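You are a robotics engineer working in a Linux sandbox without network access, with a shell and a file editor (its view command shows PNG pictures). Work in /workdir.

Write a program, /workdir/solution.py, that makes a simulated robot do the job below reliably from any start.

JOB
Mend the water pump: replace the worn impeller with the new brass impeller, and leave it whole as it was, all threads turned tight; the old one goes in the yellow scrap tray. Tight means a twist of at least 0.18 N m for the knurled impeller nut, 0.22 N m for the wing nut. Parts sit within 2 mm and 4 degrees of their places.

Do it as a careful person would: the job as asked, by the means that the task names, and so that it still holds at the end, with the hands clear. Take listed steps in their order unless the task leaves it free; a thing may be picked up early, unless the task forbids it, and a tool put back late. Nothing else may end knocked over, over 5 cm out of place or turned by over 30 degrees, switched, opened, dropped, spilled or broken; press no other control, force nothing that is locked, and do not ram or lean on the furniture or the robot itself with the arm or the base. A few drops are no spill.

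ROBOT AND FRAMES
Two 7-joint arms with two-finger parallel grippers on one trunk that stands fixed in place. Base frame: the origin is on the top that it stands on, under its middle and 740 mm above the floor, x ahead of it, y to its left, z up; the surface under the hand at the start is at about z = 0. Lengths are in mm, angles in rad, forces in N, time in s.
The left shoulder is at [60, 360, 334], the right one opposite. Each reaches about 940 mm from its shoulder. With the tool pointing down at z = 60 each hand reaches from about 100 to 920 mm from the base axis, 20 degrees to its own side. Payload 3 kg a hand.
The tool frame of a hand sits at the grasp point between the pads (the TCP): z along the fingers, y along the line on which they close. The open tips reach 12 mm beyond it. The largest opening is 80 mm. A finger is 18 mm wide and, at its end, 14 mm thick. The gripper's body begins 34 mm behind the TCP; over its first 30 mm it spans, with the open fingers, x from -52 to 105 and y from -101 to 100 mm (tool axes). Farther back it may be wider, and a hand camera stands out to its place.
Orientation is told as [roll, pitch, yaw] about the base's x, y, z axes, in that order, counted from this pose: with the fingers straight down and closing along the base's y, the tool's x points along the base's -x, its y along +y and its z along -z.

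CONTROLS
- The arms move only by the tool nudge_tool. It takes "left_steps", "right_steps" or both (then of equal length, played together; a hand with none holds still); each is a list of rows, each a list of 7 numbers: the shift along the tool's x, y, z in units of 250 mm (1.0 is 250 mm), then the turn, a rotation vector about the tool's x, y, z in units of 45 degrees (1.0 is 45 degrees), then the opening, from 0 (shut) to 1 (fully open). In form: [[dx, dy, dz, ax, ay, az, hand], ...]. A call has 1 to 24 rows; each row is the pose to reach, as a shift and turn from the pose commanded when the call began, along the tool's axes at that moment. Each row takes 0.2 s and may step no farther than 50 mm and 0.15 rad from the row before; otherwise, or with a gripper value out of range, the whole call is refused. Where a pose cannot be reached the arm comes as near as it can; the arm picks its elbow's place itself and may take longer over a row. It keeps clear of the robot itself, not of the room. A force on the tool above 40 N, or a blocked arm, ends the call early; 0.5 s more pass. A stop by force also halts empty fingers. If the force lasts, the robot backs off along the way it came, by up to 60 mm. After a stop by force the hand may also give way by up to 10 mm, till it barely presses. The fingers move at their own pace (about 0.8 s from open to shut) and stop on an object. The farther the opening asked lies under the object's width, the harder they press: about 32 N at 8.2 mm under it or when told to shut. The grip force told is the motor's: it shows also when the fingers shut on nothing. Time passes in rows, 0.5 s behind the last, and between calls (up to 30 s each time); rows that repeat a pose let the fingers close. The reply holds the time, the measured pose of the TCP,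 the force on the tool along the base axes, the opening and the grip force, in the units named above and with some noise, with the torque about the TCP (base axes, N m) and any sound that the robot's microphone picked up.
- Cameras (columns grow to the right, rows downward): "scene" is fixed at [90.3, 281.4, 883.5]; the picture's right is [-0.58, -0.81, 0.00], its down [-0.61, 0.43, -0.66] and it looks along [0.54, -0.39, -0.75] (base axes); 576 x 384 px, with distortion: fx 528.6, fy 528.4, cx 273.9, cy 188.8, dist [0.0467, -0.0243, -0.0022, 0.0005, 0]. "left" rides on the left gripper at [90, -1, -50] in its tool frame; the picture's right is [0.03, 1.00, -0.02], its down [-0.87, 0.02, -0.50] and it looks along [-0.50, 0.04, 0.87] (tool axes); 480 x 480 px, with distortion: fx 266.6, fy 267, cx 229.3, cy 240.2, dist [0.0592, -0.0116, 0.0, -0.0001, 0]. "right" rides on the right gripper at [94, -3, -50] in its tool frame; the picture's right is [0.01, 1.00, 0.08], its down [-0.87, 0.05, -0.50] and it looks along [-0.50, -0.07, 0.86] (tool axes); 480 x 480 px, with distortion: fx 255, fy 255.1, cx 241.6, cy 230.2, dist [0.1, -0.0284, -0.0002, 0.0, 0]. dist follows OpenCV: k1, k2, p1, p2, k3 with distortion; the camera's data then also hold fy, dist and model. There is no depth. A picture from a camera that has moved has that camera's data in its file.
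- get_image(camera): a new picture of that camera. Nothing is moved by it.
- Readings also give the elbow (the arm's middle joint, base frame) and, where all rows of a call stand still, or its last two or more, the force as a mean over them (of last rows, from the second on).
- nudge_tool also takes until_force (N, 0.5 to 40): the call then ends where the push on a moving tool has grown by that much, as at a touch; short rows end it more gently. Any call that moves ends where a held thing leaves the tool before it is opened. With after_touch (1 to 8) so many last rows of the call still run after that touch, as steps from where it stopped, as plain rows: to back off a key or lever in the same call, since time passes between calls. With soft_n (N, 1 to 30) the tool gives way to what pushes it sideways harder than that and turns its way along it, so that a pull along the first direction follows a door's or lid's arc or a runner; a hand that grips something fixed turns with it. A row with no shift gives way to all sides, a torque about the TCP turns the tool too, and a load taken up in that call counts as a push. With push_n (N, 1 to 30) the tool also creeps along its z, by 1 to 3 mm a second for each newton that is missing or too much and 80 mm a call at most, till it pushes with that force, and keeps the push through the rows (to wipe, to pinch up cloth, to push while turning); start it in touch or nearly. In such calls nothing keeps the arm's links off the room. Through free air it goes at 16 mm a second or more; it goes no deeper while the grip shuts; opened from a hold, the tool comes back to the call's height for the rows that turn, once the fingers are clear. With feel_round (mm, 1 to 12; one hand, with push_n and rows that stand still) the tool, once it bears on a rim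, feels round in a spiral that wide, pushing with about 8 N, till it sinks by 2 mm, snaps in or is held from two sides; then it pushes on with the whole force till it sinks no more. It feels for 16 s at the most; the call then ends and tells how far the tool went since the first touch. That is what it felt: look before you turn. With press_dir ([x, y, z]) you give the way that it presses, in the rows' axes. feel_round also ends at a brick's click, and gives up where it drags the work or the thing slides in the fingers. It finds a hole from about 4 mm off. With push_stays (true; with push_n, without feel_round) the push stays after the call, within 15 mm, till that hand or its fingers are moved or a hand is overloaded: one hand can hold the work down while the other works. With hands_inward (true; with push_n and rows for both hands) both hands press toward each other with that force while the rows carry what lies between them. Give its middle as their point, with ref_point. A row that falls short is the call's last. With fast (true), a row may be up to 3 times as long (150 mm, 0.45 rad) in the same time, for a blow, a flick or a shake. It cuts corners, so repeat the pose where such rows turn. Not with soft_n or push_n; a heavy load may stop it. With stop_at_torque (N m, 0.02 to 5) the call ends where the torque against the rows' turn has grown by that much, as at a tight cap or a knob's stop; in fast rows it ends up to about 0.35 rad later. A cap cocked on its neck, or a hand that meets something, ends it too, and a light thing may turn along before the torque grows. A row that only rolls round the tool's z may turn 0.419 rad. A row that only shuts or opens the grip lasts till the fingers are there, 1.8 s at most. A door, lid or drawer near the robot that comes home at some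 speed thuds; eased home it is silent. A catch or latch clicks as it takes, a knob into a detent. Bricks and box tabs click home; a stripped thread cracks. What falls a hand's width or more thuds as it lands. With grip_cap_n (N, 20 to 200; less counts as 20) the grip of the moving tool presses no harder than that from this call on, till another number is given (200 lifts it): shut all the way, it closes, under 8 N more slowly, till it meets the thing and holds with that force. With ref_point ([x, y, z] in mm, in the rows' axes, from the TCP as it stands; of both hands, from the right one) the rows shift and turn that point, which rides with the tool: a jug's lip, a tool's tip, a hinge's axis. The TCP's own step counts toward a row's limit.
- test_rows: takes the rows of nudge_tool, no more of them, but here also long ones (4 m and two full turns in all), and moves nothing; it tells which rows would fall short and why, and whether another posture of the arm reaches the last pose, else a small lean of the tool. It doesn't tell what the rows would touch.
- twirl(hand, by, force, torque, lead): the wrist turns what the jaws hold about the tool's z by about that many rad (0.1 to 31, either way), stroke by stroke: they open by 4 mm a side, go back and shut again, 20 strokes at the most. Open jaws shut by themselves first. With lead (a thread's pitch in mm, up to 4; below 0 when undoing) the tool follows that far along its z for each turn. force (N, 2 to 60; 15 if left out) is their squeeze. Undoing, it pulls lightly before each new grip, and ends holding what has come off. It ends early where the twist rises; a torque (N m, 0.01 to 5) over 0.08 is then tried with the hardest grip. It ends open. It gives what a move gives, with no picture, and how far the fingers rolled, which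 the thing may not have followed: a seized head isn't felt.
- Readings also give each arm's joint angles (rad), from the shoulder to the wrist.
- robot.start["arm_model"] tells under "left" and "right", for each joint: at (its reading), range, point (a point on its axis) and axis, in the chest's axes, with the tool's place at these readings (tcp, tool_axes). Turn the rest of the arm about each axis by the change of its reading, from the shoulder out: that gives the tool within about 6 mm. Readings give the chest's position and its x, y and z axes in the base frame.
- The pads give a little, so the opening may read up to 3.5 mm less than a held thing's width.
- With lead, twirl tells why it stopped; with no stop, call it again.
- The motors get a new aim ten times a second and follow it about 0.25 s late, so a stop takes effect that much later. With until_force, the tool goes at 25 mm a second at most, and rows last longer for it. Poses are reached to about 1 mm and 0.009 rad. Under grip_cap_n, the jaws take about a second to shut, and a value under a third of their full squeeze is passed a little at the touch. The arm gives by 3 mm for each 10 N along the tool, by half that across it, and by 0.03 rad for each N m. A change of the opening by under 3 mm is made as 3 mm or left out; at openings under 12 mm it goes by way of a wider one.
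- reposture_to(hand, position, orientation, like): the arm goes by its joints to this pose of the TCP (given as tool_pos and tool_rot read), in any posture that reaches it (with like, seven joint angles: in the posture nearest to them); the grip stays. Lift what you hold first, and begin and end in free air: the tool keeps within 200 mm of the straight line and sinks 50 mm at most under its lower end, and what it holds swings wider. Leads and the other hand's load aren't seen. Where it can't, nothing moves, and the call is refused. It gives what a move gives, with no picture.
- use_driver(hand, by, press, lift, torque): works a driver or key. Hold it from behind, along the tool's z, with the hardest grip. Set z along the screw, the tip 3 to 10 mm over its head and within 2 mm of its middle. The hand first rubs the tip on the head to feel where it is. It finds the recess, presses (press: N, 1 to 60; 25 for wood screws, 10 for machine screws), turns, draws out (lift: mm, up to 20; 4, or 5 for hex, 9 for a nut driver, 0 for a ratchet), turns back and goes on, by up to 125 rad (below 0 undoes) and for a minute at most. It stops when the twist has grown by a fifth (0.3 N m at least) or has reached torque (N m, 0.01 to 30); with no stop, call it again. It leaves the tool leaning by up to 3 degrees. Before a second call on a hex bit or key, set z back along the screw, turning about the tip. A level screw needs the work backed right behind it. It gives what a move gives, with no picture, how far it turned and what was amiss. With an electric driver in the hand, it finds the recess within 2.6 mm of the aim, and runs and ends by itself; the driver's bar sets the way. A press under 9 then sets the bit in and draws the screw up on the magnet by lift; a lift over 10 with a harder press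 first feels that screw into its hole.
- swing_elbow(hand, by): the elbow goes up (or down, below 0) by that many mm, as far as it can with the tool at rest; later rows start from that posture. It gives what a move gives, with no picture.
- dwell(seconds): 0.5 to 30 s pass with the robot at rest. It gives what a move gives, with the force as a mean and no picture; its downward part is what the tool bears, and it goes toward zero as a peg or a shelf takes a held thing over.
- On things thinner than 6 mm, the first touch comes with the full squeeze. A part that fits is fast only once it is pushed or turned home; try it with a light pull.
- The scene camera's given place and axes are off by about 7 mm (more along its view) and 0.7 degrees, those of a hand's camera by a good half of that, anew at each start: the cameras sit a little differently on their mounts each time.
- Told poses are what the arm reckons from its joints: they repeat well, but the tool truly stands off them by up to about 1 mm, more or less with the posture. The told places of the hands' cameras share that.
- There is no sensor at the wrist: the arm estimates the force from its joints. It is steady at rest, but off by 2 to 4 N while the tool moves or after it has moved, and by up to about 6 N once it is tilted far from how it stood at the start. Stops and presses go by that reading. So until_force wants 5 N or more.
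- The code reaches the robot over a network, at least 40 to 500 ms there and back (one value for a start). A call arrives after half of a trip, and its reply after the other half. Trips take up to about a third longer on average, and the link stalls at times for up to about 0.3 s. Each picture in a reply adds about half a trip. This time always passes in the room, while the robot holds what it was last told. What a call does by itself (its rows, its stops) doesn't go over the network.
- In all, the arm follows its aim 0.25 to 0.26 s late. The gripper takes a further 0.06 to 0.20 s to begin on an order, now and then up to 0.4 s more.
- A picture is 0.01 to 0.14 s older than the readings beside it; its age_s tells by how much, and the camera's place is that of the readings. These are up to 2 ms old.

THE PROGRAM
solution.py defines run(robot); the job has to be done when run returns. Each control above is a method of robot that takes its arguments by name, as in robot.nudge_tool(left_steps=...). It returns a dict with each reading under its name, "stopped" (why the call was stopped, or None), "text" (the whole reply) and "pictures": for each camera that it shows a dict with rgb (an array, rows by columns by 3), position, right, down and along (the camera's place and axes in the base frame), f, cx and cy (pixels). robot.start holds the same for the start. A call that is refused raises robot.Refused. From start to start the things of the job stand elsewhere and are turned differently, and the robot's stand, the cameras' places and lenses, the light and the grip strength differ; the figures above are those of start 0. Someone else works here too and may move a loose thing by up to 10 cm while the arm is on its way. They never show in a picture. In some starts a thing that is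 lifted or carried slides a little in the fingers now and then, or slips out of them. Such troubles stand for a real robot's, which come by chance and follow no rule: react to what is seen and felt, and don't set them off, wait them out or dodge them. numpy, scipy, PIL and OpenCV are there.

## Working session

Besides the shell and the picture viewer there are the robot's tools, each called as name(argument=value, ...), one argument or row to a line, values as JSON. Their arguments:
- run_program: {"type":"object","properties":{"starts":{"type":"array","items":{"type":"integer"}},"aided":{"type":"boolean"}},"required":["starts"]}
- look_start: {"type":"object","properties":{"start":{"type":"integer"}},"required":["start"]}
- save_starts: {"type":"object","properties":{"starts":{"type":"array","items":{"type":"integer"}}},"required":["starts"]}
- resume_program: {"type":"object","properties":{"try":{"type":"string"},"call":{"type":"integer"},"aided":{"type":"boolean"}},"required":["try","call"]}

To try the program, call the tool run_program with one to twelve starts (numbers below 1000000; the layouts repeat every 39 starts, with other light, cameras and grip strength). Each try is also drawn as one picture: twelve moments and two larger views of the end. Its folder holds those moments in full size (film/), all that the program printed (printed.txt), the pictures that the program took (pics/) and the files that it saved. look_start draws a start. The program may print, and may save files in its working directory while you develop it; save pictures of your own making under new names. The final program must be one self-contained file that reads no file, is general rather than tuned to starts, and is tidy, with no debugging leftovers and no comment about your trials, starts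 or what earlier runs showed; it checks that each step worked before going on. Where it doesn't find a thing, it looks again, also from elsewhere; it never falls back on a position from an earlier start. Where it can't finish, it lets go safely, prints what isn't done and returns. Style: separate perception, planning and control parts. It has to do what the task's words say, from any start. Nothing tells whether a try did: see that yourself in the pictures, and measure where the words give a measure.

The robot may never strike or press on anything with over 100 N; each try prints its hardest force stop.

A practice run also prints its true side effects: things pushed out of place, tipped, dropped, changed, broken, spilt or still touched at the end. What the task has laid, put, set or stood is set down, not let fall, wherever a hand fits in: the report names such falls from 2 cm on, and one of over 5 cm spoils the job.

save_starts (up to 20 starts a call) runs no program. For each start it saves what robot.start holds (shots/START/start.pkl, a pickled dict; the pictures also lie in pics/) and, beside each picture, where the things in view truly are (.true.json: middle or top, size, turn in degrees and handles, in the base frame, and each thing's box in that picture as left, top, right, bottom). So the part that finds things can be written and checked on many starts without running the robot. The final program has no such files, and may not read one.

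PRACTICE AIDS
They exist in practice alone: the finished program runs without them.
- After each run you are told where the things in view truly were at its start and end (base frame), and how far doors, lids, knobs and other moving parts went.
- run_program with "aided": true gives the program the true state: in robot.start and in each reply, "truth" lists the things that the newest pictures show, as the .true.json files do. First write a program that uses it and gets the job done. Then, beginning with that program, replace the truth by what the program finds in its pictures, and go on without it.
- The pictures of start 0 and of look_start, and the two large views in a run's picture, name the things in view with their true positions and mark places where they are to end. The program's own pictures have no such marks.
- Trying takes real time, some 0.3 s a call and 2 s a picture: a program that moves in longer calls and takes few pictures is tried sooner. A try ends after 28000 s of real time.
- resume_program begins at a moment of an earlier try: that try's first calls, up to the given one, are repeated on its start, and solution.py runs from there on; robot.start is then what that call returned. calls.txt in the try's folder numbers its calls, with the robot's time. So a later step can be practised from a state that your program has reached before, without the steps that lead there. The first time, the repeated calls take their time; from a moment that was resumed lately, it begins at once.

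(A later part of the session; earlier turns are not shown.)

```bash
cd /workdir; cat src/d_scene.py
```

```text
# --------------------------------------------------------------------------------------
# Perception: the pump, the bench and the loose things
# --------------------------------------------------------------------------------------

@dataclass
class Pump:
    """The pump's foot on the bench. Its studs lie along its x, its outlet toward its -y."""
    position: np.ndarray
    yaw: float
    scale: float

    def at(self, x, y, z):
        return self.position + yawed(self.yaw) @ (x, y, z) * self.scale

    def cover_outline(self, outline):
        return placed(outline, self.at(0, 0, COVER.seat), yawed(self.yaw), self.scale)

    def body(self):
        return np.array([self.at(*(radius * heading(k * PI / 6) + z * UP)) for k in range(12)
                         for radius, z in ((48, 10), (60, 112), (60, 148), (24, PUMP_TOP))])

    def bears(self, part):
        """Whether a part sits on its seat or, if it is a nut, on its thread."""
        square = part.kind is not COVER or abs(wrap(part.yaw - self.yaw, PI)) < 0.06
        return square and part.on_pump and part.rise < (part.kind.thread + 2) * part.scale


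@dataclass(eq=False)
class Part:
    name: str
    kind: Kind
    scale: float
    seat: np.ndarray
    position: np.ndarray
    axes: np.ndarray
    twist: float = 0.0
    lost: bool = False      # it may lie anywhere and in any way
    fallen: bool = False    # it was not set down where it lies

    @property
    def yaw(self):
        return yaw_of(self.axes[:, 0])

    @property
    def tilt(self):
        return math.acos(np.clip(self.axes[2, 2], -1, 1))

    @property
    def toppled(self):
        return self.tilt * self.kind.radius > 4

    @property
    def middle(self):
        return self.position + self.axes[:, 2] * self.kind.height * self.scale / 2

    def posed(self, middle, axes):
        return replace(self, position=middle - axes[:, 2] * self.kind.height * self.scale / 2, axes=axes)

    @property
    def rise(self):
        return self.position[2] - self.seat[2]

    @property
    def on_pump(self):
        return apart(self.position, self.seat) < 4 and self.rise > -4 and not self.toppled

    def outline(self):
        return placed(self.kind.outline, self.position, self.axes, self.scale)


@dataclass
class Tray:
    position: np.ndarray
    yaw: float
    side: float

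    def holds(self, points):
        local = (points - self.position) @ yawed(self.yaw)
        return np.abs(local[..., :2]).max(-1) < self.side / 2


def tealness(view, points):
    tone = nearest(blurred(view.tone, 1.2), view.project(points))
    return tone[..., 1] - tone[..., 0]


def pump_candidates(views, count):
    """Places where the pictures show an upright teal body of the pump's size, best first."""
    places = grid((300, 0, 0), 750, 10)
    feet = places.reshape(-1, 3)
    body = [45 * heading(k * PI / 6) + z * UP for k in range(12) for z in (125, 150)]
    body += [(-35, y, z) for y in (-30, 0, 30) for z in (50, 90)]
    beside = [(0, y, z) for y in (-85, 85) for z in (50, 100, 150)]
    beside += [r * heading(a) + z * UP for a in (-1, -0.35, 0.35, 1) for r, z in ((90, 160), (-90, 20))]
    votes = np.zeros(len(feet))
    for view in views:
        away = (feet - view.position) * [1, 1, 0] / (apart(feet, view.position)[:, None] + 1e-6)
        frames = np.stack([away, np.cross(UP, away), 0 * away + UP], 1)
        levels = []
        for pattern, rank in ((body, 6), (beside, 8)):
            points = feet[:, None] + np.array(pattern) @ frames
            shown = view.shows(points)
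            level = np.sort(np.where(shown, tealness(view, points), np.inf), 1)[:, rank]
            levels.append(np.where(shown.mean(1) > 0.7, level, np.nan))
        votes += np.clip(np.nan_to_num(levels[0] - levels[1]), -0.05, 0.35)
    votes = blurred(votes.reshape(places.shape[:2]), 1).ravel()
    return feet[peaks(votes, feet, 120, count)]


def stud_outline(rises=(0.5, 0.5)):
    """Wing nut hubs and stud ends, in the cover's frame."""
    end = ring(2.85, STUD_TOP - COVER.seat, 10, (TOP, WALL))
    return np.concatenate([
        placed(outline, (x, 0, z), np.eye(3)) for x, rise in zip((-STUD_OFFSET, STUD_OFFSET), rises)
        for outline, z in ((end, 0), (WING_HUB, WING_NUT.seat - COVER.seat + rise))])


def stud_yaw(views, pump):
    outline = np.concatenate([stud_outline(), COVER_EARS])
    yaws = np.arange(0, PI, 0.02)
    outlines = [placed(outline, 0, yawed(yaw), pump.scale) for yaw in yaws]
    return yaws[edge_scores(views, outlines, pump.at(0, 0, COVER.seat)[None], 2).argmax()]


def sight_pump(view, spot):
    """The pump near a spot, roughly, from one picture; None if it is not there."""
    best = (-1, None)
    for scale in np.arange(0.92, 1.22, 0.04):
        feet = grid(spot + COVER.seat * scale * UP, 75, 3).reshape(-1, 3)
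        scores = edge_scores([view], [placed(COVER_RINGS, 0, np.eye(3), scale)], feet, 4)
        best = max(best, (scores.max(), (*feet[scores.argmax(), :2], 0, scale)))
    *position, scale = fit_edges([view], lambda v: Pump(v[:3], 0, v[3]).cover_outline(COVER_RINGS),
                                 best[1], (5, 5, 6, 0.05), (6, 5, 4, 3, 2))
    pump = Pump(np.array(position), 0, scale)
    pump.yaw = stud_yaw([view], pump)
    return pump if match([view], pump.cover_outline(COVER_RINGS)) > 0.2 else None


def measure_pump(views, pump, mount):
    """Fit the pump and the camera's mounting error to pictures from all round it."""
    def build(values):
        for view in views:
            view.correct(values[:6])
        studs = [stud_outline(values[11:])] if len(values) > 11 else []
        return Pump(values[6:9], *values[9:11]).cover_outline(np.concatenate([COVER_RINGS, *studs]))

    def misses(values):
        middle = build(values)[:, 0].mean(0)
        return np.r_[np.ravel([view.project(middle) for view in views]) - sightings, (values - guess) / spread]

    guess = np.array([*mount, *pump.position, pump.yaw, pump.scale])
    spread = [5, 5, 9, 0.01, 0.01, 0.01, 12, 12, 12, 0.03, 0.05]
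    rings = build(guess)
    places = grid(rings[:, 0].mean(0), 33, 1.5).reshape(-1, 3)
    rings[:, 0] -= places.mean(0)
    sightings = np.ravel([view.project(places[edge_scores([view], [rings], places, 3).argmax()])
                          for view in views])
    values = least_squares(misses, guess, x_scale=spread, loss="cauchy", f_scale=3).x
    values = fit_edges(views, build, values, spread, (6, 5, 4, 3, 2))
    values[9] = stud_yaw(views, Pump(values[6:9], *values[9:11]))
    values = fit_edges(views, build, [*values, 0.5, 0.5], spread + [2, 2], (4, 3, 3, 2, 2, 1.5, 1.5))
    if match(views, build(values)) < 0.45:
        raise Setback("the pictures of the pump do not agree")
    either_way = [Pump(values[6:9], values[9] + half, values[10]) for half in (0, PI)]
    return max(either_way, key=lambda way: outlet_shown(views, way)), values[:6]


def outlet_shown(views, pump):
    pipe = np.array([pump.at(-18, -y, 128) for y in range(70, 110, 5)])
    return np.median(np.concatenate([tealness(view, pipe)[view.shows(pipe)] for view in views]))


def morphed(mask, operation, cells):
    disc = cv2.getStructuringElement(cv2.MORPH_ELLIPSE, (int(cells) | 1,) * 2)
    return cv2.morphologyEx(mask.astype(np.uint8), operation, disc)


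class Bench:
    """Map of the bench: bare wood is where its grain agrees between the pictures."""
    CELL = 2.5

    def __init__(self, views, pump):
        self.z = pump.position[2]
        self.places = grid(pump.position, 600, self.CELL)
        body = [pump.at(*(80 * heading(k * PI / 6) + z * UP)) for k in range(12) for z in (0, 165)]
        tones, shown = [], []
        for view in views:
            pixels = view.project(self.places)
            tones.append(sampled(blurred(view.tone, 0.7), pixels))
            shown.append(nearest((view.valid > 0) & ~view.covered_by(np.array(body)), pixels))
        tones, shown = np.array(tones), np.array(shown)
        self.wood = self.commonest(tones[shown & (apart(self.places, pump.position) < 190)])
        shade = (tones - self.wood).mean(-1)
        tint = np.linalg.norm(tones - self.wood - shade[..., None], axis=-1)
        wooden = shown & (np.abs(shade) < 0.4) & (tint < 0.14)
        self.top = (self.agreement(shade, wooden) > 0.45) & wooden.any(0)
        pale = (shown & (tones[..., 2] > self.wood[2] + 0.3)).sum(0) > 0.5 * shown.sum(0)
        self.leaflet = self.leaflet_discs(pale, pump)
        self.add_top(apart(self.places, pump.position) < 115 * pump.scale)

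    @staticmethod
    def commonest(tones):
        tones = tones[::len(tones) // 600 + 1]
        alike = np.linalg.norm(tones[:, None] - tones, axis=2) < 0.2
        return tones[alike[alike.sum(1).argmax()]].mean(0)

    @staticmethod
    def agreement(shades, masks):
        grains = []
        masks = [morphed(mask, cv2.MORPH_ERODE, 3) for mask in masks]
        for shade, mask in zip(shades, masks):
            grain = (shade - blurred(shade * mask, 3) / (blurred(mask, 3) + 1e-3)) * mask
            grains.append(grain / np.sqrt(blurred(grain ** 2, 4) / (blurred(mask, 4) + 1e-3) + 1e-5))
        power = sum(grain ** 2 for grain in grains)
        others = np.maximum(np.sum(masks, 0, dtype=int) - 1, 0)
        return blurred(sum(grains) ** 2 - power, 5) / (blurred(power * others, 5) + 0.5)

    def add_top(self, cells):
        """Count the cells under a known thing as part of the top."""
        top = morphed(self.top | cells, cv2.MORPH_CLOSE, 25 / self.CELL)
        labels = cv2.connectedComponents(morphed(top, cv2.MORPH_OPEN, 30 / self.CELL))[1]
        self.top = labels == labels[len(labels) // 2, len(labels) // 2]

    def depths(self, mask):
        return cv2.distanceTransform(mask.astype(np.uint8), cv2.DIST_L2, 5) * self.CELL

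    def read(self, cells, points):
        return nearest(cells, (points - self.places[0, 0])[..., :2] / self.CELL)

    def room(self, points):
        """Distance from the points to where the known top ends."""
        return self.read(self.depths(self.top), points)

    def round_about(self, centre, reach):
        """Places near a centre that are on the known top or may belong to it."""
        places = grid((*centre[:2], self.z), reach, 4).reshape(-1, 3)
        return places[(self.read(blurred(self.top, 20), places) > 0.15) | (apart(places, centre) < 80)]

    def leaflet_discs(self, pale, pump):
        """Upright cylinders (x, y, radius, top) for the pale sheet that leans behind the outlet."""
        points = pump.position + grid((0, -450, 0), 380, 10)[::-1] @ yawed(pump.yaw).T
        sheet = morphed(self.read(morphed(pale, cv2.MORPH_OPEN, 3), points), cv2.MORPH_DILATE, 3)
        _, labels, sizes, _ = cv2.connectedComponentsWithStats(morphed(sheet, cv2.MORPH_CLOSE, 15))
        sheet = (labels > 0) & (sizes[labels, cv2.CC_STAT_AREA] > 200)
        heights = np.minimum(30 * np.cumsum(sheet, 0), 300)
        near = sheet & (apart(points, pump.position) < 450)
        return np.c_[points[near][:, :2], np.zeros(near.sum()), self.z + heights[near]]


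def find_tray(views, bench):
    """The yellow square on the bench, or None."""
    floor = bench.places[::2, ::2] + 10 * UP
    total, count = np.zeros((2, *floor.shape[:2]))
    for view in views:
        tone, shown = sampled(view.tone, view.project(floor)) - bench.wood, view.shows(floor)
        total += np.clip(tone[..., :2].min(2) - tone[..., 2], 0, 0.6) * shown
        count += shown
    yellow = (blurred(total, 7) / (blurred(count, 7) + 0.15 * len(views))).ravel()
    rims = floor.reshape(-1, 3) + (TRAY_RIM - 10) * UP
    found = [(*fit_tray(views, rims[k]), yellow[k]) for k in peaks(yellow, rims, 150, 2)]
    score, tray, _ = max(found, key=lambda entry: entry[0] * entry[2])
    return tray if score > 0.55 else None


def fit_tray(views, centre):
    square = repeated(4, line((0.5, -0.38, 0), (0.5, 0.38, 0), 8))

    def build(values):
        return placed(square, (*values[:2], centre[2]), yawed(values[2]), values[3])

    places = grid(centre, 24, 4).reshape(-1, 3)
    shapes = [(yaw, side) for yaw in np.arange(0, PI / 2, 0.08) for side in range(135, 170, 8)]
    scores = edge_scores(views, [placed(square, 0, yawed(yaw), side) for yaw, side in shapes], places, 4)
    shape, place = np.unravel_index(scores.argmax(), scores.shape)
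    x, y, yaw, side = values = fit_edges(views, build, [*places[place, :2], *shapes[shape]],
                                         (4, 4, 0.1, 8), (5, 3, 2))
    return match(views, build(values)), Tray(np.array([x, y, centre[2] - TRAY_RIM]), yaw, side)


def match(views, outline):
    """How well a placed outline lies on the pictures' edges."""
    centre = outline[:, 0].mean(0)
    return edge_scores(views, [placed(outline, -centre, np.eye(3))], centre[None])[0, 0]


def spun(axes, period, radius, step):
    """The axes turned about the upright through a period, in steps that move a rim by step."""
    count = max(1, round(period * radius / (1.2 * step)))
    return [yawed(period * (k - count // 2) / count) @ axes for k in range(count)]


def all_stances(part, step):
    kind, stances = part.kind, []
    for tilt, spin in ((0, 0), *kind.lying):
        axes = yawed(part.yaw) @ turn([tilt, 0, 0]) @ yawed(spin)
        stances += spun(axes, 2 * PI if tilt % PI else kind.period, kind.radius, step)
    return stances


def search_part(views, part, stances, grounds, step, count):
    """The likeliest poses of a part among the given axes and the places that it may rest on."""
    middles = grounds + UP * part.kind.height * part.scale / 2
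    scores = edge_scores(views, [part.posed(0, axes).outline() for axes in stances], middles, step)
    return [part.posed(middles[k], stances[scores[:, k].argmax()])
            for k in peaks(scores.max(0), middles, 1.2 * step, count)]


def refine_part(views, part, spread):
    """Score and pose of a part, fitted within the spread of its x, y, z and tilt."""
    def moved(values):
        return part.posed(values[:3], part.axes @ turn(values[3:]))

    spread = np.array([*spread, spread[3], 0.1 * bool(part.kind.period)]) + 1e-5
    fitted = moved(fit_edges(views, lambda values: moved(values).outline(), [*part.middle, 0, 0, 0],
                             spread, (4, 3, 2, 2, 1.5)))
    return match(views, fitted.outline()), fitted


def best_first(sightings):
    return sorted(sightings, key=lambda sighting: -sighting[0])


def locate_part(views, part, stances, grounds, step, spread, count):
    guesses = search_part(views, part, stances, grounds, step, count)
    return best_first(refine_part(views, guess, spread) for guess in guesses)[0]


def locate_on_seat(views, part):
    kind = part.kind
    feet = part.seat + np.arange(-1, (kind.entry - kind.seat) * part.scale, 1.0)[:, None] * UP
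    stances = spun(yawed(part.yaw), kind.period, kind.radius, 1.0)
    return locate_part(views, part, stances, feet, 1.0, (0.5, 0.5, 2, 0), 2)


def locate_standing(views, part, centre, tray):
    """A part that stands on the bench or in the tray, near a place on the bench."""
    kind = part.kind
    feet = grid(centre, 14, kind.search_step).reshape(-1, 3)
    feet[tray.holds(feet), 2] += TRAY_FLOOR
    stances = spun(yawed(part.yaw), kind.period, kind.radius, kind.search_step)
    return locate_part(views, part, stances, feet, kind.search_step, (3, 3, 0.3, 0), 5)


def locate_lying(views, part, centre, heights):
    """A part that lies in any way near a place, at about one of the heights over it."""
    step = max(3, part.kind.search_step)
    grounds = np.concatenate([grid(centre + z * UP, 12, step).reshape(-1, 3) for z in heights])
    score, seen = locate_part(views, part, all_stances(part, step), grounds, step, (3, 3, 3, 0.2), 3 * len(heights))
    times_shown = sum(view.shows(seen.outline()[:, 0]).mean() for view in views)
    return score * min(1, times_shown / 1.6), seen


def locate_in_hand(view, part):
    feet = part.position - np.arange(-3, 14, 0.6)[:, None] * UP
    stances = spun(part.axes, 1.1 if part.kind is WING_NUT else 0, part.kind.radius, 0.6)
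    return locate_part([view], part, stances, feet, 0.6, (1, 0.5, 2, 0), 3)


def likely_places(views, part, places, count):
    """Those of the places where the pictures show a large part's rings or a small part's clutter."""
    middles = places + UP * part.kind.height * part.scale / 2
    shown = np.array([view.shows(middles) for view in views])
    if part.kind.rings is None:
        scores = np.where(shown, [view.clutter(middles) for view in views], np.inf).min(0)
    else:
        scores = edge_scores(views, [placed(part.kind.rings, 0, np.eye(3), part.scale)], places, 5)[0]
    return places[peaks(np.where(shown.sum(0) > 1, scores, -np.inf), places, 20, count)]
```

```bash
cd /workdir; cat src/e_planning.py src/f_control.py
```

```text
# --------------------------------------------------------------------------------------
# Planning
# --------------------------------------------------------------------------------------

IMPOSSIBLE = 1000.0
TIP_LENGTH, FINGER_WIDTH, WIDEST = 12.0, 18.0, 80.0
CAMERA_AHEAD, CAMERA_BEHIND = 90.0, 50.0

TRUNK = (0, 0)

# The underside of the hand as balls, in the tool's frame: body, plug, camera and wrist.
BALL = 10.0
HAND_BALLS = np.array([(x, y, z) for x in (-12, 12) for y in np.linspace(-91, 91, 11) for z in (-44, -85)]
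                      + [(-42, y, z) for y in (-18, 0, 18) for z in (-55, -95)]
                      + [(x, y, -48) for x in (35, 57, 79, 100) for y in (-13, 13)]
                      + [42 * heading(k * PI / 5) + z * UP for k in range(10) for z in (-120, -170)])

# How far the hand can tip about its closing line, low over the bench; above 0 the camera sinks.
PITCHES = np.linspace(-0.85, 0.4, 11)


def pitched_pose(tips, yaw, pitch):
    """Hand pose that is straight over a point and has its finger tips as high as that."""
    height = TIP_LENGTH * math.cos(pitch) + FINGER_WIDTH / 2 * abs(math.sin(pitch))
    return np.array([*tips + height * UP, *pitch * heading(yaw - PI / 2)[:2], yaw])


def cheapest(options, complaint):
    """The best of options that each begin with their cost."""
    cost, *choice = min(options, key=lambda option: option[0])
    if cost >= IMPOSSIBLE:
        raise Setback(complaint)
    return choice


class Reach:
    """What one arm can reach."""
    SHORTEST, EASIEST, LONGEST = 215.0, 600.0, 713.0
    UPPER_ARM, FOREARM, FOREARM_CRANK = 326.6, 392.8, 0.212
    WRIST_BEHIND, WRIST_ASIDE = 207.0, 88.0
    ROLL = 2.35

    def __init__(self, start, side):
        chest, axes = np.array(start["chest position"]), np.array(start["chest axes"])
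        model = start["arm_model"][side]
        self.rest, self.hinges = np.array(model["at"]), model["axis"] @ axes
        self.pivots = chest + model["point"] @ axes
        self.tool = chest + model["tcp"] @ axes, (model["tool_axes"] @ axes).T
        self.shoulder = self.pivots[1]
        self.wall_side = np.array([0, np.sign(self.shoulder[1]), 0])    # where the elbow must not jut out
        self.handedness = np.sign(self.hinges[0, 2])
        self.roll_middle = -self.handedness * np.mean(model["range"][6])

    def tool_at(self, joints):
        position, axes = self.tool
        turns = turn(self.hinges * (joints - self.rest)[:, None])
        for pivot, rotation in zip(self.pivots[::-1], turns[::-1]):
            position, axes = pivot + rotation @ (position - pivot), rotation @ axes
        return position, axes

    def posture(self, pose):
        """Joint angles for a pose that have the elbow straight up, between shoulder and wrist."""
        def miss(joints):
            position, axes = self.tool_at(joints)
            return np.r_[(position - pose[:3]) / 200, (axes - hand_axes(pose)).ravel(), joints[2]]

        swing, roll = self.handedness * np.array([self.bearing(pose), self.bearing(pose) - pose[5]])
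        return least_squares(miss, [swing, 0.3, 0, 1.8, 0, 1.0, roll], max_nfev=30).x

    def bearing(self, position):
        return yaw_of(position[:3] - self.shoulder)

    def middle_yaw(self, position):
        return self.bearing(position) + self.roll_middle

    def roll(self, pose):
        return pose[5] - self.middle_yaw(pose)

    def wrist(self, pose):
        """The wrist's place, counted from the shoulder."""
        back = -hand_axes(pose)[:, 2]
        flange = pose[:3] + self.WRIST_BEHIND * back - self.shoulder
        across = flange - (flange @ back) * back
        return flange - self.WRIST_ASIDE * across / np.linalg.norm(across)

    def slopes(self, wrist):
        """How steeply the upper arm rises to the elbow, and the forearm falls to the wrist."""
        span = np.linalg.norm(wrist)
        rise = math.asin(wrist[2] / span)
        return (corner(span, self.UPPER_ARM, self.FOREARM) + rise,
                corner(span, self.FOREARM, self.UPPER_ARM) - rise + self.FOREARM_CRANK)

    def overreach(self, pose):
        """1 if the wrist is too far from the shoulder, -1 if it is too near, else 0."""
        x, y, z = wrist = self.wrist(pose)
        elbow = self.UPPER_ARM * math.cos(self.slopes(wrist)[0]) * heading(yaw_of(wrist))
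        if math.hypot(x, y, max(z, 0)) < self.SHORTEST or elbow @ self.wall_side > 40:
            return -1
        return int(math.hypot(x, y, z) > self.LONGEST)

    def drags_elbow(self, pose):
        """Whether the hand leans sideways on so straight a wrist that the elbow swings out."""
        wrist = self.wrist(pose)
        outward, sideways, _ = -hand_axes(pose)[:, 2] @ yawed(yaw_of(wrist))
        bend = math.acos(-outward) - self.slopes(wrist)[1]
        return bend < -0.2 or abs(sideways) > 0.12 + 0.8 * max(bend, 0)

    def allows(self, pose):
        return not (abs(self.roll(pose)) > self.ROLL + 0.1 or self.overreach(pose)
                    or self.overreach(changed(pose, rise=20)) or self.drags_elbow(pose))

    def leaned(self, pose):
        """The pose, with the fingers tipped outward or inward as far as it takes to reach it."""
        pose = np.array(pose, float)
        for _ in range(60):
            way = self.overreach(pose)
            if not way:
                break
            pose[3:5] += 0.01 * way * heading(self.bearing(pose) - PI / 2)[:2]
        return pose

    def yaws(self, position, yaw, period):
        """All yaws that the wrist can take there and that differ from yaw by whole periods."""
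        middle = self.middle_yaw(position)
        lowest = middle - self.ROLL
        return np.arange(lowest + (yaw - lowest) % period, middle + self.ROLL, period)

    def detour(self, start, end):
        """Poses on the way at which the hand turns, if it would else pass close by the trunk."""
        line = np.linspace(start, end, 9)
        if apart(line, TRUNK).min() > 165:
            return []
        position = 210 * heading(yaw_of(line[4])) + line[4, 2] * UP
        return [self.leaned(upright_pose(position, self.middle_yaw(position) + self.roll(pose)))
                for pose in (start, end)]

    def viewpoint(self, target, height, yaw, slant, tilt=0.0):
        """Pose that has the camera at a height over the target, which it sees at a slant."""
        pose = np.array([0, 0, 0, *tilt * heading(yaw + PI / 2)[:2], yaw])
        camera = target + height * (UP + math.tan(slant) * heading(yaw + PI))
        pose[:3] = camera - hand_axes(pose) @ (CAMERA_AHEAD, 0, -CAMERA_BEHIND)
        return self.leaned(pose)


@dataclass
class Hold:
    """How a part sits in the hand: its foot and axes in the tool's frame."""
    position: np.ndarray
    axes: np.ndarray

    @classmethod
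    def of(cls, part, pose):
        axes = hand_axes(pose)
        return cls((part.position - pose[:3]) @ axes, axes.T @ part.axes)

    def hand_for(self, position, axes, yaw_near):
        tool = axes @ self.axes.T
        return hand_pose(position - tool @ self.position, tool, yaw_near)

    def part_at(self, part, pose):
        axes = hand_axes(pose)
        return replace(part, position=pose[:3] + axes @ self.position, axes=axes @ self.axes)


@dataclass
class Goal:
    """Where a part's foot is to go, and the yaws that it may have there."""
    position: np.ndarray
    yaws: np.ndarray


ANY_YAW = np.arange(24) * PI / 12


class Planner:
    """Chooses places and hand poses that keep clear of all that is known on the bench.

    Obstacles are upright cylinders, called discs: (x, y, radius, height of the top).
    """

    def __init__(self, reach, pump, bench, tray, parts):
        self.reach, self.pump, self.bench, self.tray, self.parts = reach, pump, bench, tray, parts

    def robot_discs(self):
        x, y, z = self.reach.shoulder
        return [(*TRUNK, 30, 900), (*TRUNK, 55, 100), (x, y, 90, z + 100), (x, -y, 145, z + 100)]

    def pump_discs(self):
        discs = [(0, 0, 58, COVER.seat), (0, 0, 4, SHAFT_TOP), (-18, -75, 15, 143), (-18, -100, 20, 146)]
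        discs += [(x, 0, *size) for x in (-STUD_OFFSET, STUD_OFFSET) for size in ((13, COVER.seat), (4, STUD_TOP))]
        discs += [(x, y, 24, 14) for x in (-56, -19, 19, 56) for y in (-56, -19, 19, 56)]
        return [(*self.pump.at(x, y, 0)[:2], radius * self.pump.scale, self.pump.at(x, y, top)[2])
                for x, y, radius, top in discs]

    @staticmethod
    def part_discs(part):
        return [(*(part.position + part.axes[:, 0] * x * part.scale)[:2], radius * part.scale,
                 part.position[2] + height * part.scale) for x, radius, height in part.kind.discs]

    def tray_discs(self):
        walls = repeated(4, line((0.49, -0.49, 0), (0.49, 0.49, 0), 14))
        points = placed(walls, self.tray.position, yawed(self.tray.yaw), self.tray.side)[:, 0]
        return [(x, y, 4, z + TRAY_RIM + 3) for x, y, z in points]

    def obstacles(self, but):
        loose = [disc for part in self.parts if part is not but for disc in self.part_discs(part)]
        return np.concatenate([self.robot_discs() + self.pump_discs() + self.tray_discs() + loose, self.bench.leaflet])

    def has_room(self, part, seen):
        """False if a part was seen where something else is."""
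        obstacles = self.obstacles(part)
        return not ((apart(obstacles, seen.middle) < obstacles[:, 2] - 5) & (obstacles[:, 3] > seen.middle[2])).any()

    def in_the_open(self, part, seen):
        obstacles = self.obstacles(part)
        return min(self.bench.room(seen.middle), (apart(obstacles, seen.middle) - obstacles[:, 2]).min()) > 10

    def clearance(self, pose, opening, obstacles):
        """Smallest gap between the hand, coming down to the pose, and the obstacles."""
        fingers = [(0, side * (opening / 2 + y), z) for side in (-1, 1) for y, z in ((7, 2), (10, -18), (22, -20))]
        axes, obstacles = hand_axes(pose), obstacles[apart(obstacles, pose) < 300]
        wrist = -180 * axes[:, 2] - Reach.WRIST_ASIDE * heading(self.reach.bearing(pose))
        centres = pose[:3] + np.vstack([np.vstack([HAND_BALLS, fingers]) @ axes.T, wrist])
        beside = apart(centres[:, None], obstacles) - obstacles[:, 2]
        gaps = np.maximum(beside, centres[:, 2:] - obstacles[:, 3]).min(1, initial=np.inf)
        return min(gaps[:-1].min() - BALL, gaps[-1] - 65)

    def strain(self, pose, opening, obstacles):
        """Cost of a pose, from the wrist's roll, the lean and the nearness of any obstacles."""
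        if not self.reach.allows(pose):
            return np.inf
        gap = np.inf if obstacles is None else self.clearance(pose, opening, obstacles)
        nearness = 0.2 * max(0, 25 - gap) ** 2 + IMPOSSIBLE * (gap < 0)
        return self.reach.roll(pose) ** 2 + 60 * np.linalg.norm(pose[3:5]) + nearness

    def placing(self, part, hold, goal):
        """Cost and hand pose for putting a held part at its goal."""
        obstacles = self.obstacles(part) if apart(goal.position, part.seat) else None
        middle = self.reach.middle_yaw(goal.position)
        poses = [hold.hand_for(goal.position, yawed(yaw), middle) for yaw in goal.yaws]
        costs = [self.strain(pose, opening_for(part), obstacles) for pose in poses]
        return min(costs), poses[int(np.argmin(costs))]

    def grasp(self, part, goal):
        """Hand pose for taking a standing part so that it can be put at its goal, or None."""
        obstacles, options = None if part.on_pump else self.obstacles(part), []
        for yaw in self.reach.yaws(part.position, part.yaw, PI / 12):
            askew = abs(wrap(yaw - part.yaw, PI))
            if part.toppled or part.kind is WING_NUT and askew > 0.55:
                continue
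            for pitch in np.arange(-12, 11) * 0.04:
                pose = pitched_pose(part.position + part.kind.tips * part.scale * UP, yaw, pitch)
                cost = self.strain(pose, opening_for(part), obstacles)
                options.append((cost + {WING_NUT: 40, COVER: 10}.get(part.kind, 0) * askew, pose))
        best_cost, best = IMPOSSIBLE, None
        for cost, pose in sorted(options, key=lambda option: option[0]):
            if cost < best_cost:
                cost += self.placing(part, Hold.of(part, pose), goal)[0]
            if cost < best_cost:
                best_cost, best = cost, pose
        return best

    def rough_grasp(self, part):
        """Hand pose and opening for taking a part however it lies, so as to set it more upright."""
        points, obstacles, options = part.outline()[:, 0], self.obstacles(part), []
        handle = points[part.kind.outline[:, 0, 2] > part.kind.tips - 4]
        obstacles = obstacles[obstacles[:, 3] > part.middle[2] + 10]
        for yaw in self.reach.yaws(part.position, yaw_of(part.axes[:, 2 if part.toppled else 0]), PI / 12):
            closing = heading(yaw + PI / 2)
            ends = np.array([handle[handle @ way > (handle @ way).max() - 1.5].mean(0) for way in (closing, -closing)])
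            opening = np.ptp(handle @ closing) + 10
            askew = np.linalg.norm(np.cross(ends[0] - ends[1], closing)) / opening
            tips = np.array([*ends.mean(0)[:2], max(points[:, 2].min(), ends[:, 2].min() - 10)])
            for pitch in PITCHES:
                to_edge = np.sign(pitch) * np.clip(9 - 13 * abs(pitch), -3, 3.5) * heading(yaw)
                pose = pitched_pose(tips + to_edge, yaw, pitch)
                upright = (turn(np.outer(pitch - PITCHES, closing)) @ part.axes[:, 2])[:, 2].max()
                cost = 60 * askew + 200 * math.acos(min(upright, 0.99)) + self.strain(pose, opening, obstacles)
                options.append((cost, pose, opening))
        return cheapest(options, f"the hand cannot get at the {part.name}")

    def righting(self, part, hold):
        """Hand pose for putting a held part on a free spot, as upright as the hand can."""
        obstacles, options = self.obstacles(part), []
        for spot in self.free_spots(part, 4):
            for yaw in self.reach.yaws(spot, 0, PI / 12):
                strains = [self.strain(pitched_pose(spot, yaw, pitch), 55, obstacles) for pitch in PITCHES]
                no_new_grip = np.mean(np.array(strains) >= IMPOSSIBLE)
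                for pitch in PITCHES:
                    pose = pitched_pose(spot, yaw, pitch)
                    there = hold.part_at(part, pose)
                    pose[2] += spot[2] - min(spot[2], there.position[2], there.outline()[:, 0, 2].min())
                    askew = abs(wrap(there.yaw - self.pump.yaw, PI)) * (part.kind is COVER)
                    cost = 300 * there.tilt * (1 + no_new_grip) + 30 * askew
                    options.append((cost + self.strain(pose, 55, obstacles), pose))
        return cheapest(options, f"the hand cannot put the {part.name} down")[0]

    def lookout(self, part, place, roll, level):
        """The lowest pose, clear of everything, from which the camera sees a part at a place."""
        yaw, obstacles = self.reach.middle_yaw(place) + roll, self.obstacles(part)
        for height in np.arange(105 + part.kind.radius, 400, 15):
            pose = self.reach.viewpoint(place, height, yaw, math.atan2(CAMERA_AHEAD - 15, height))
            if pose[2] > level or self.clearance(pose, WIDEST, obstacles) > 20:
                break
        return pose

    def search_centres(self, start):
        """Places on the bench to search from, nearest to the start first, all clear of the walls."""
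        spots = grid((*start[:2], self.bench.z), 700, 20).reshape(-1, 3)
        tall = self.bench.leaflet[self.bench.leaflet[:, 3] > self.bench.z + 150]
        spots = spots[(self.bench.room(spots) > 30) & (np.abs(apart(spots, self.reach.shoulder) - Reach.EASIEST) < 180)]
        spots = spots[(apart(spots[:, None], tall).min(1, initial=np.inf) > 170)
                      & ((spots - self.pump.position) @ heading(self.pump.yaw + PI / 2) > -130)]
        return spots[peaks(-apart(spots, start), spots, 170, 7)]

    def hiding_places(self, part, centre):
        """Places on the bench round a centre, and on top of the pump, where a part may have landed."""
        bench = self.bench.round_about(centre, 230)
        others = np.array([disc for other in self.parts if other is not part and not other.on_pump
                           for disc in self.part_discs(other)] + [(*self.pump.position[:2], 50, 0)])
        closed = any(other.kind is COVER and other.on_pump and other is not part for other in self.parts)
        height, radius = (151, 78) if closed else (131, 42) if part.kind.thread else (148, 60)
        top = grid(self.pump.at(0, 0, height), radius * part.scale, 4).reshape(-1, 3)
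        return (bench[(apart(bench[:, None], others) > others[:, 2]).all(1)],
                top[apart(top, self.pump.position) < radius * part.scale])

    def free_spots(self, part, count):
        """The best places on the bench that have room round them and are within easy reach."""
        spots = grid(self.pump.position, 500, 10).reshape(-1, 3)
        spots = spots[(self.bench.room(spots) > 20) & ~self.tray.holds(spots)]
        things = self.obstacles(part)
        for cover in self.parts:
            if cover.kind is COVER and cover.on_pump and cover is not part:
                parked = replace(cover, position=self.free_spots(cover, 1)[0])
                things = np.vstack([things, self.part_discs(parked)])
        gaps, edges = [], []
        for x, radius, _ in part.kind.discs:
            centres = spots + heading(self.pump.yaw) * x * part.scale
            gaps.append((apart(centres[:, None], things) - things[:, 2]).min(1) - radius * part.scale)
            edges.append(self.bench.room(centres) - radius * part.scale)
        gap, edge = np.min(gaps, 0), np.min(edges, 0)
        hand_room, arm_room = ((apart(spots[:, None], tall) - tall[:, 2]).min(1)
                               for tall in (things[things[:, 3] > self.bench.z + top] for top in (45, 250)))
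        stretch = apart(spots, self.reach.shoulder)
        lacks = [(35 - gap) / 3, (70 - edge) / 8, (125 - hand_room) / 10, (130 - arm_room) / 8,
                 (stretch - 720) / 10, (380 - stretch) / 15]
        cost = sum(np.maximum(lack, 0) ** 2 for lack in lacks) + apart(spots, self.pump.position) / 50
        behind_trunk = apart(np.linspace(spots, self.reach.shoulder, 12), TRUNK).min(0) < 115
        cost[(gap < 5) | (edge < 10) | (stretch > 785) | (stretch < 200) | behind_trunk] = np.inf
        if not np.isfinite(cost).any():
            raise GiveUp(f"there is no room on the bench for the {part.name}")
        return spots[peaks(-cost, spots, 50, count)]

    def parking(self, part):
        square = np.array([part.yaw + wrap(self.pump.yaw - part.yaw, PI)])
        return Goal(self.free_spots(part, 1)[0], square if part.kind is COVER else ANY_YAW)

    def rests(self, part):
        return not part.toppled and part.position[2] < self.bench.z + TRAY_FLOOR + 3

    def scrapping(self, part):
        play = self.tray.side / 2 - part.kind.radius * part.scale - 12
        outward = np.clip(310 - apart(self.tray.position, self.reach.shoulder), 0, play)
        shift = outward * heading(self.reach.bearing(self.tray.position))
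        return Goal(self.tray.position + shift + TRAY_FLOOR * UP, ANY_YAW)

    def seating(self, part):
        if part.kind.thread:
            return Goal(part.seat + part.kind.thread * part.scale * UP, ANY_YAW)
        period = 2 * PI if part.kind is COVER else part.kind.period
        return Goal(part.seat, self.pump.yaw + np.arange(0, 2 * PI - 0.01, period))


def opening_for(part):
    return part.kind.width * part.scale + 15


# --------------------------------------------------------------------------------------
# Control: one arm
# --------------------------------------------------------------------------------------

def stations(start, end, stride=45.0, swing=0.4):
    """Poses from start to end, in steps that a row may take."""
    span = end - start
    shift, lean, roll = np.linalg.norm(span[:3]), np.linalg.norm(span[3:5]), abs(span[5])
    count = max(shift / stride, (lean + roll) / min(swing, 0.14))
    if lean < 1e-9:
        count = min(count, max(shift / min(stride, 0.8), roll / swing))
    count = max(1, math.ceil(count))
    return [start + span * (k + 1) / count for k in range(count)]


class Arm:
    """Moves one hand by absolute poses, and keeps its last readings."""

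    def __init__(self, robot, side):
        self.robot, self.side, self.reply = robot, side, robot.start
        self.reach = Reach(robot.start, side)
        self.mount = np.zeros(6)
        self.aim = self.pose
        self.opening = self.width
        self.elbow_astray = False
        self.first_bearing = self.reach.bearing(self.aim)

    def reading(self, name):
        return np.array(self.reply[f"{self.side}_{name}"], float)

    @property
    def pose(self):
        position = self.reading("tool_pos")
        axes = Rotation.from_euler("xyz", self.reading("tool_rot")).as_matrix() @ FINGERS_DOWN
        return hand_pose(position, axes, self.reach.middle_yaw(position))

    @property
    def width(self):
        return float(self.reading("width"))

    def command(self, control, **arguments):
        try:
            self.reply = control(**arguments)
        except self.robot.Refused as refusal:
            raise Refusal(f"the arm refused a move ({refusal})") from None
        sideways = heading(self.reach.bearing(self.pose) + PI / 2)
        self.elbow_astray |= abs((self.reading("elbow") - self.reach.shoulder) @ sideways) > 70
        if not self.opening and "left the tool" in str(self.reply["stopped"]):
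            self.aim = self.pose
            raise Setback("it slipped out of the fingers")
        return not self.reply["stopped"]

    def play(self, poses, **options):
        """Run through the poses; False if the arm was stopped or fell short on the way."""
        for first in range(0, len(poses), 24):
            batch, axes = poses[first:first + 24], hand_axes(self.aim)
            rows = [np.r_[(pose[:3] - self.aim[:3]) @ axes / 250,
                          Rotation.from_matrix(axes.T @ hand_axes(pose)).as_rotvec() / (PI / 4),
                          np.clip(self.opening / WIDEST, 0, 1)].tolist() for pose in batch]
            ran = self.command(self.robot.nudge_tool, **{f"{self.side}_steps": rows}, **options)
            exact = ran and "push_n" not in options and "out of reach" not in self.reply["text"]
            self.aim = batch[-1] if exact else self.pose
            if not ran or np.linalg.norm((self.aim - batch[-1])[:3]) > 4:
                return False
        return True

    def go(self, *poses, stride=45.0, swing=0.4, **options):
        path = [self.aim]
        for pose in poses:
            path += stations(path[-1], pose, stride, swing)
        return self.play(path[1:], **options)

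    def insist(self, *poses, **options):
        if not self.go(*poses, **options):
            raise Setback("the arm was stopped on its way")

    def grip(self, opening):
        self.opening = opening
        self.play([self.aim])

    def swing_to(self, pose, halvings=2):
        """Move by the joints, so that the elbow stays up and away from the walls."""
        orientation = Rotation.from_matrix(hand_axes(pose) @ FINGERS_DOWN).as_euler("xyz")
        try:
            ran = self.command(self.robot.reposture_to, hand=self.side, position=pose[:3].tolist(),
                               orientation=orientation.tolist(), like=self.reach.posture(pose).tolist())
        except Refusal:
            if not halvings:
                raise
            self.swing_to(self.reach.leaned((self.aim + pose) / 2), halvings - 1)
            return self.swing_to(pose, halvings - 1)
        self.aim, self.elbow_astray = pose if ran else self.pose, not ran
        if not ran:
            raise Setback("the arm was stopped on its way")

    def cross(self, end):
        """Go to a pose through free air; a held part is turned first and then carried straight."""
        start = self.aim
        if self.opening and (self.elbow_astray or np.linalg.norm(end[:3] - start[:3]) > 25):
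            return self.swing_to(end)
        roll = self.reach.roll(end) - self.reach.roll(start)
        if self.elbow_astray or abs(roll) > 0.2:
            self.swing_to(changed(start, yaw=start[5] + roll))
        self.insist(end)

    def travel(self, pose, level, free_down_to=np.inf):
        """Up to a safe level, across, and down again while feeling for obstacles."""
        start, end = (self.reach.leaned(changed(p, z=max(p[2], level))) for p in (self.aim, pose))
        if start[2] > self.aim[2] + 2 or self.opening > self.width + 3:
            self.insist(start, stride=25)
        for stage in (*self.reach.detour(start, end), end):
            self.cross(stage)
        if max(pose[2], free_down_to) < level - 30:
            self.insist(self.reach.leaned(changed(pose, z=max(pose[2], free_down_to))), stride=20)
        if pose[2] < self.aim[2]:
            self.insist(pose, stride=20, until_force=14)

    def settle(self, pose):
        """Come down to a pose in stages, each making up for the error of the one before."""
        for height in (8, 4, 0):
            self.insist(changed(pose, rise=height), stride=5, until_force=10)
            if height:
                self.aim = self.aim + 0.7 * (self.pose - self.aim)

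    def lower(self, pose):
        """Go down gently to a touch or a little past the pose; return the height left over it."""
        self.go(changed(pose, rise=-4), stride=1.5, until_force=7)
        return self.pose[2] - pose[2]

    def feel_in(self):
        """Feel round for the hole and push the held part down into it."""
        down = (-UP @ hand_axes(self.aim)).tolist()
        self.play([self.aim] * 3, push_n=8, feel_round=4, press_dir=down)

    def unload_twist(self, opening):
        """Open the fingers and return the clockwise twist that they were giving."""
        loaded = self.reading("moment")[2]
        self.grip(opening)
        return loaded - self.reading("moment")[2]

    def look(self):
        view = View(self.robot.get_image(camera=self.side)["pictures"][self.side])
        view.correct(self.mount)
        view.hide_fingers(self.pose, self.width)
        return view

    def fold_away(self, work):
        """Draw the hand up and in, and turn it aside if the work is that near."""
        for bearing in self.first_bearing + np.sign(self.reach.shoulder[1]) * np.arange(0, 1.5, 0.1):
            position = self.reach.shoulder + 260 * heading(bearing) + 245 * UP
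            if apart(position, work) > 350:
                break
        self.swing_to(upright_pose(position, bearing))
```

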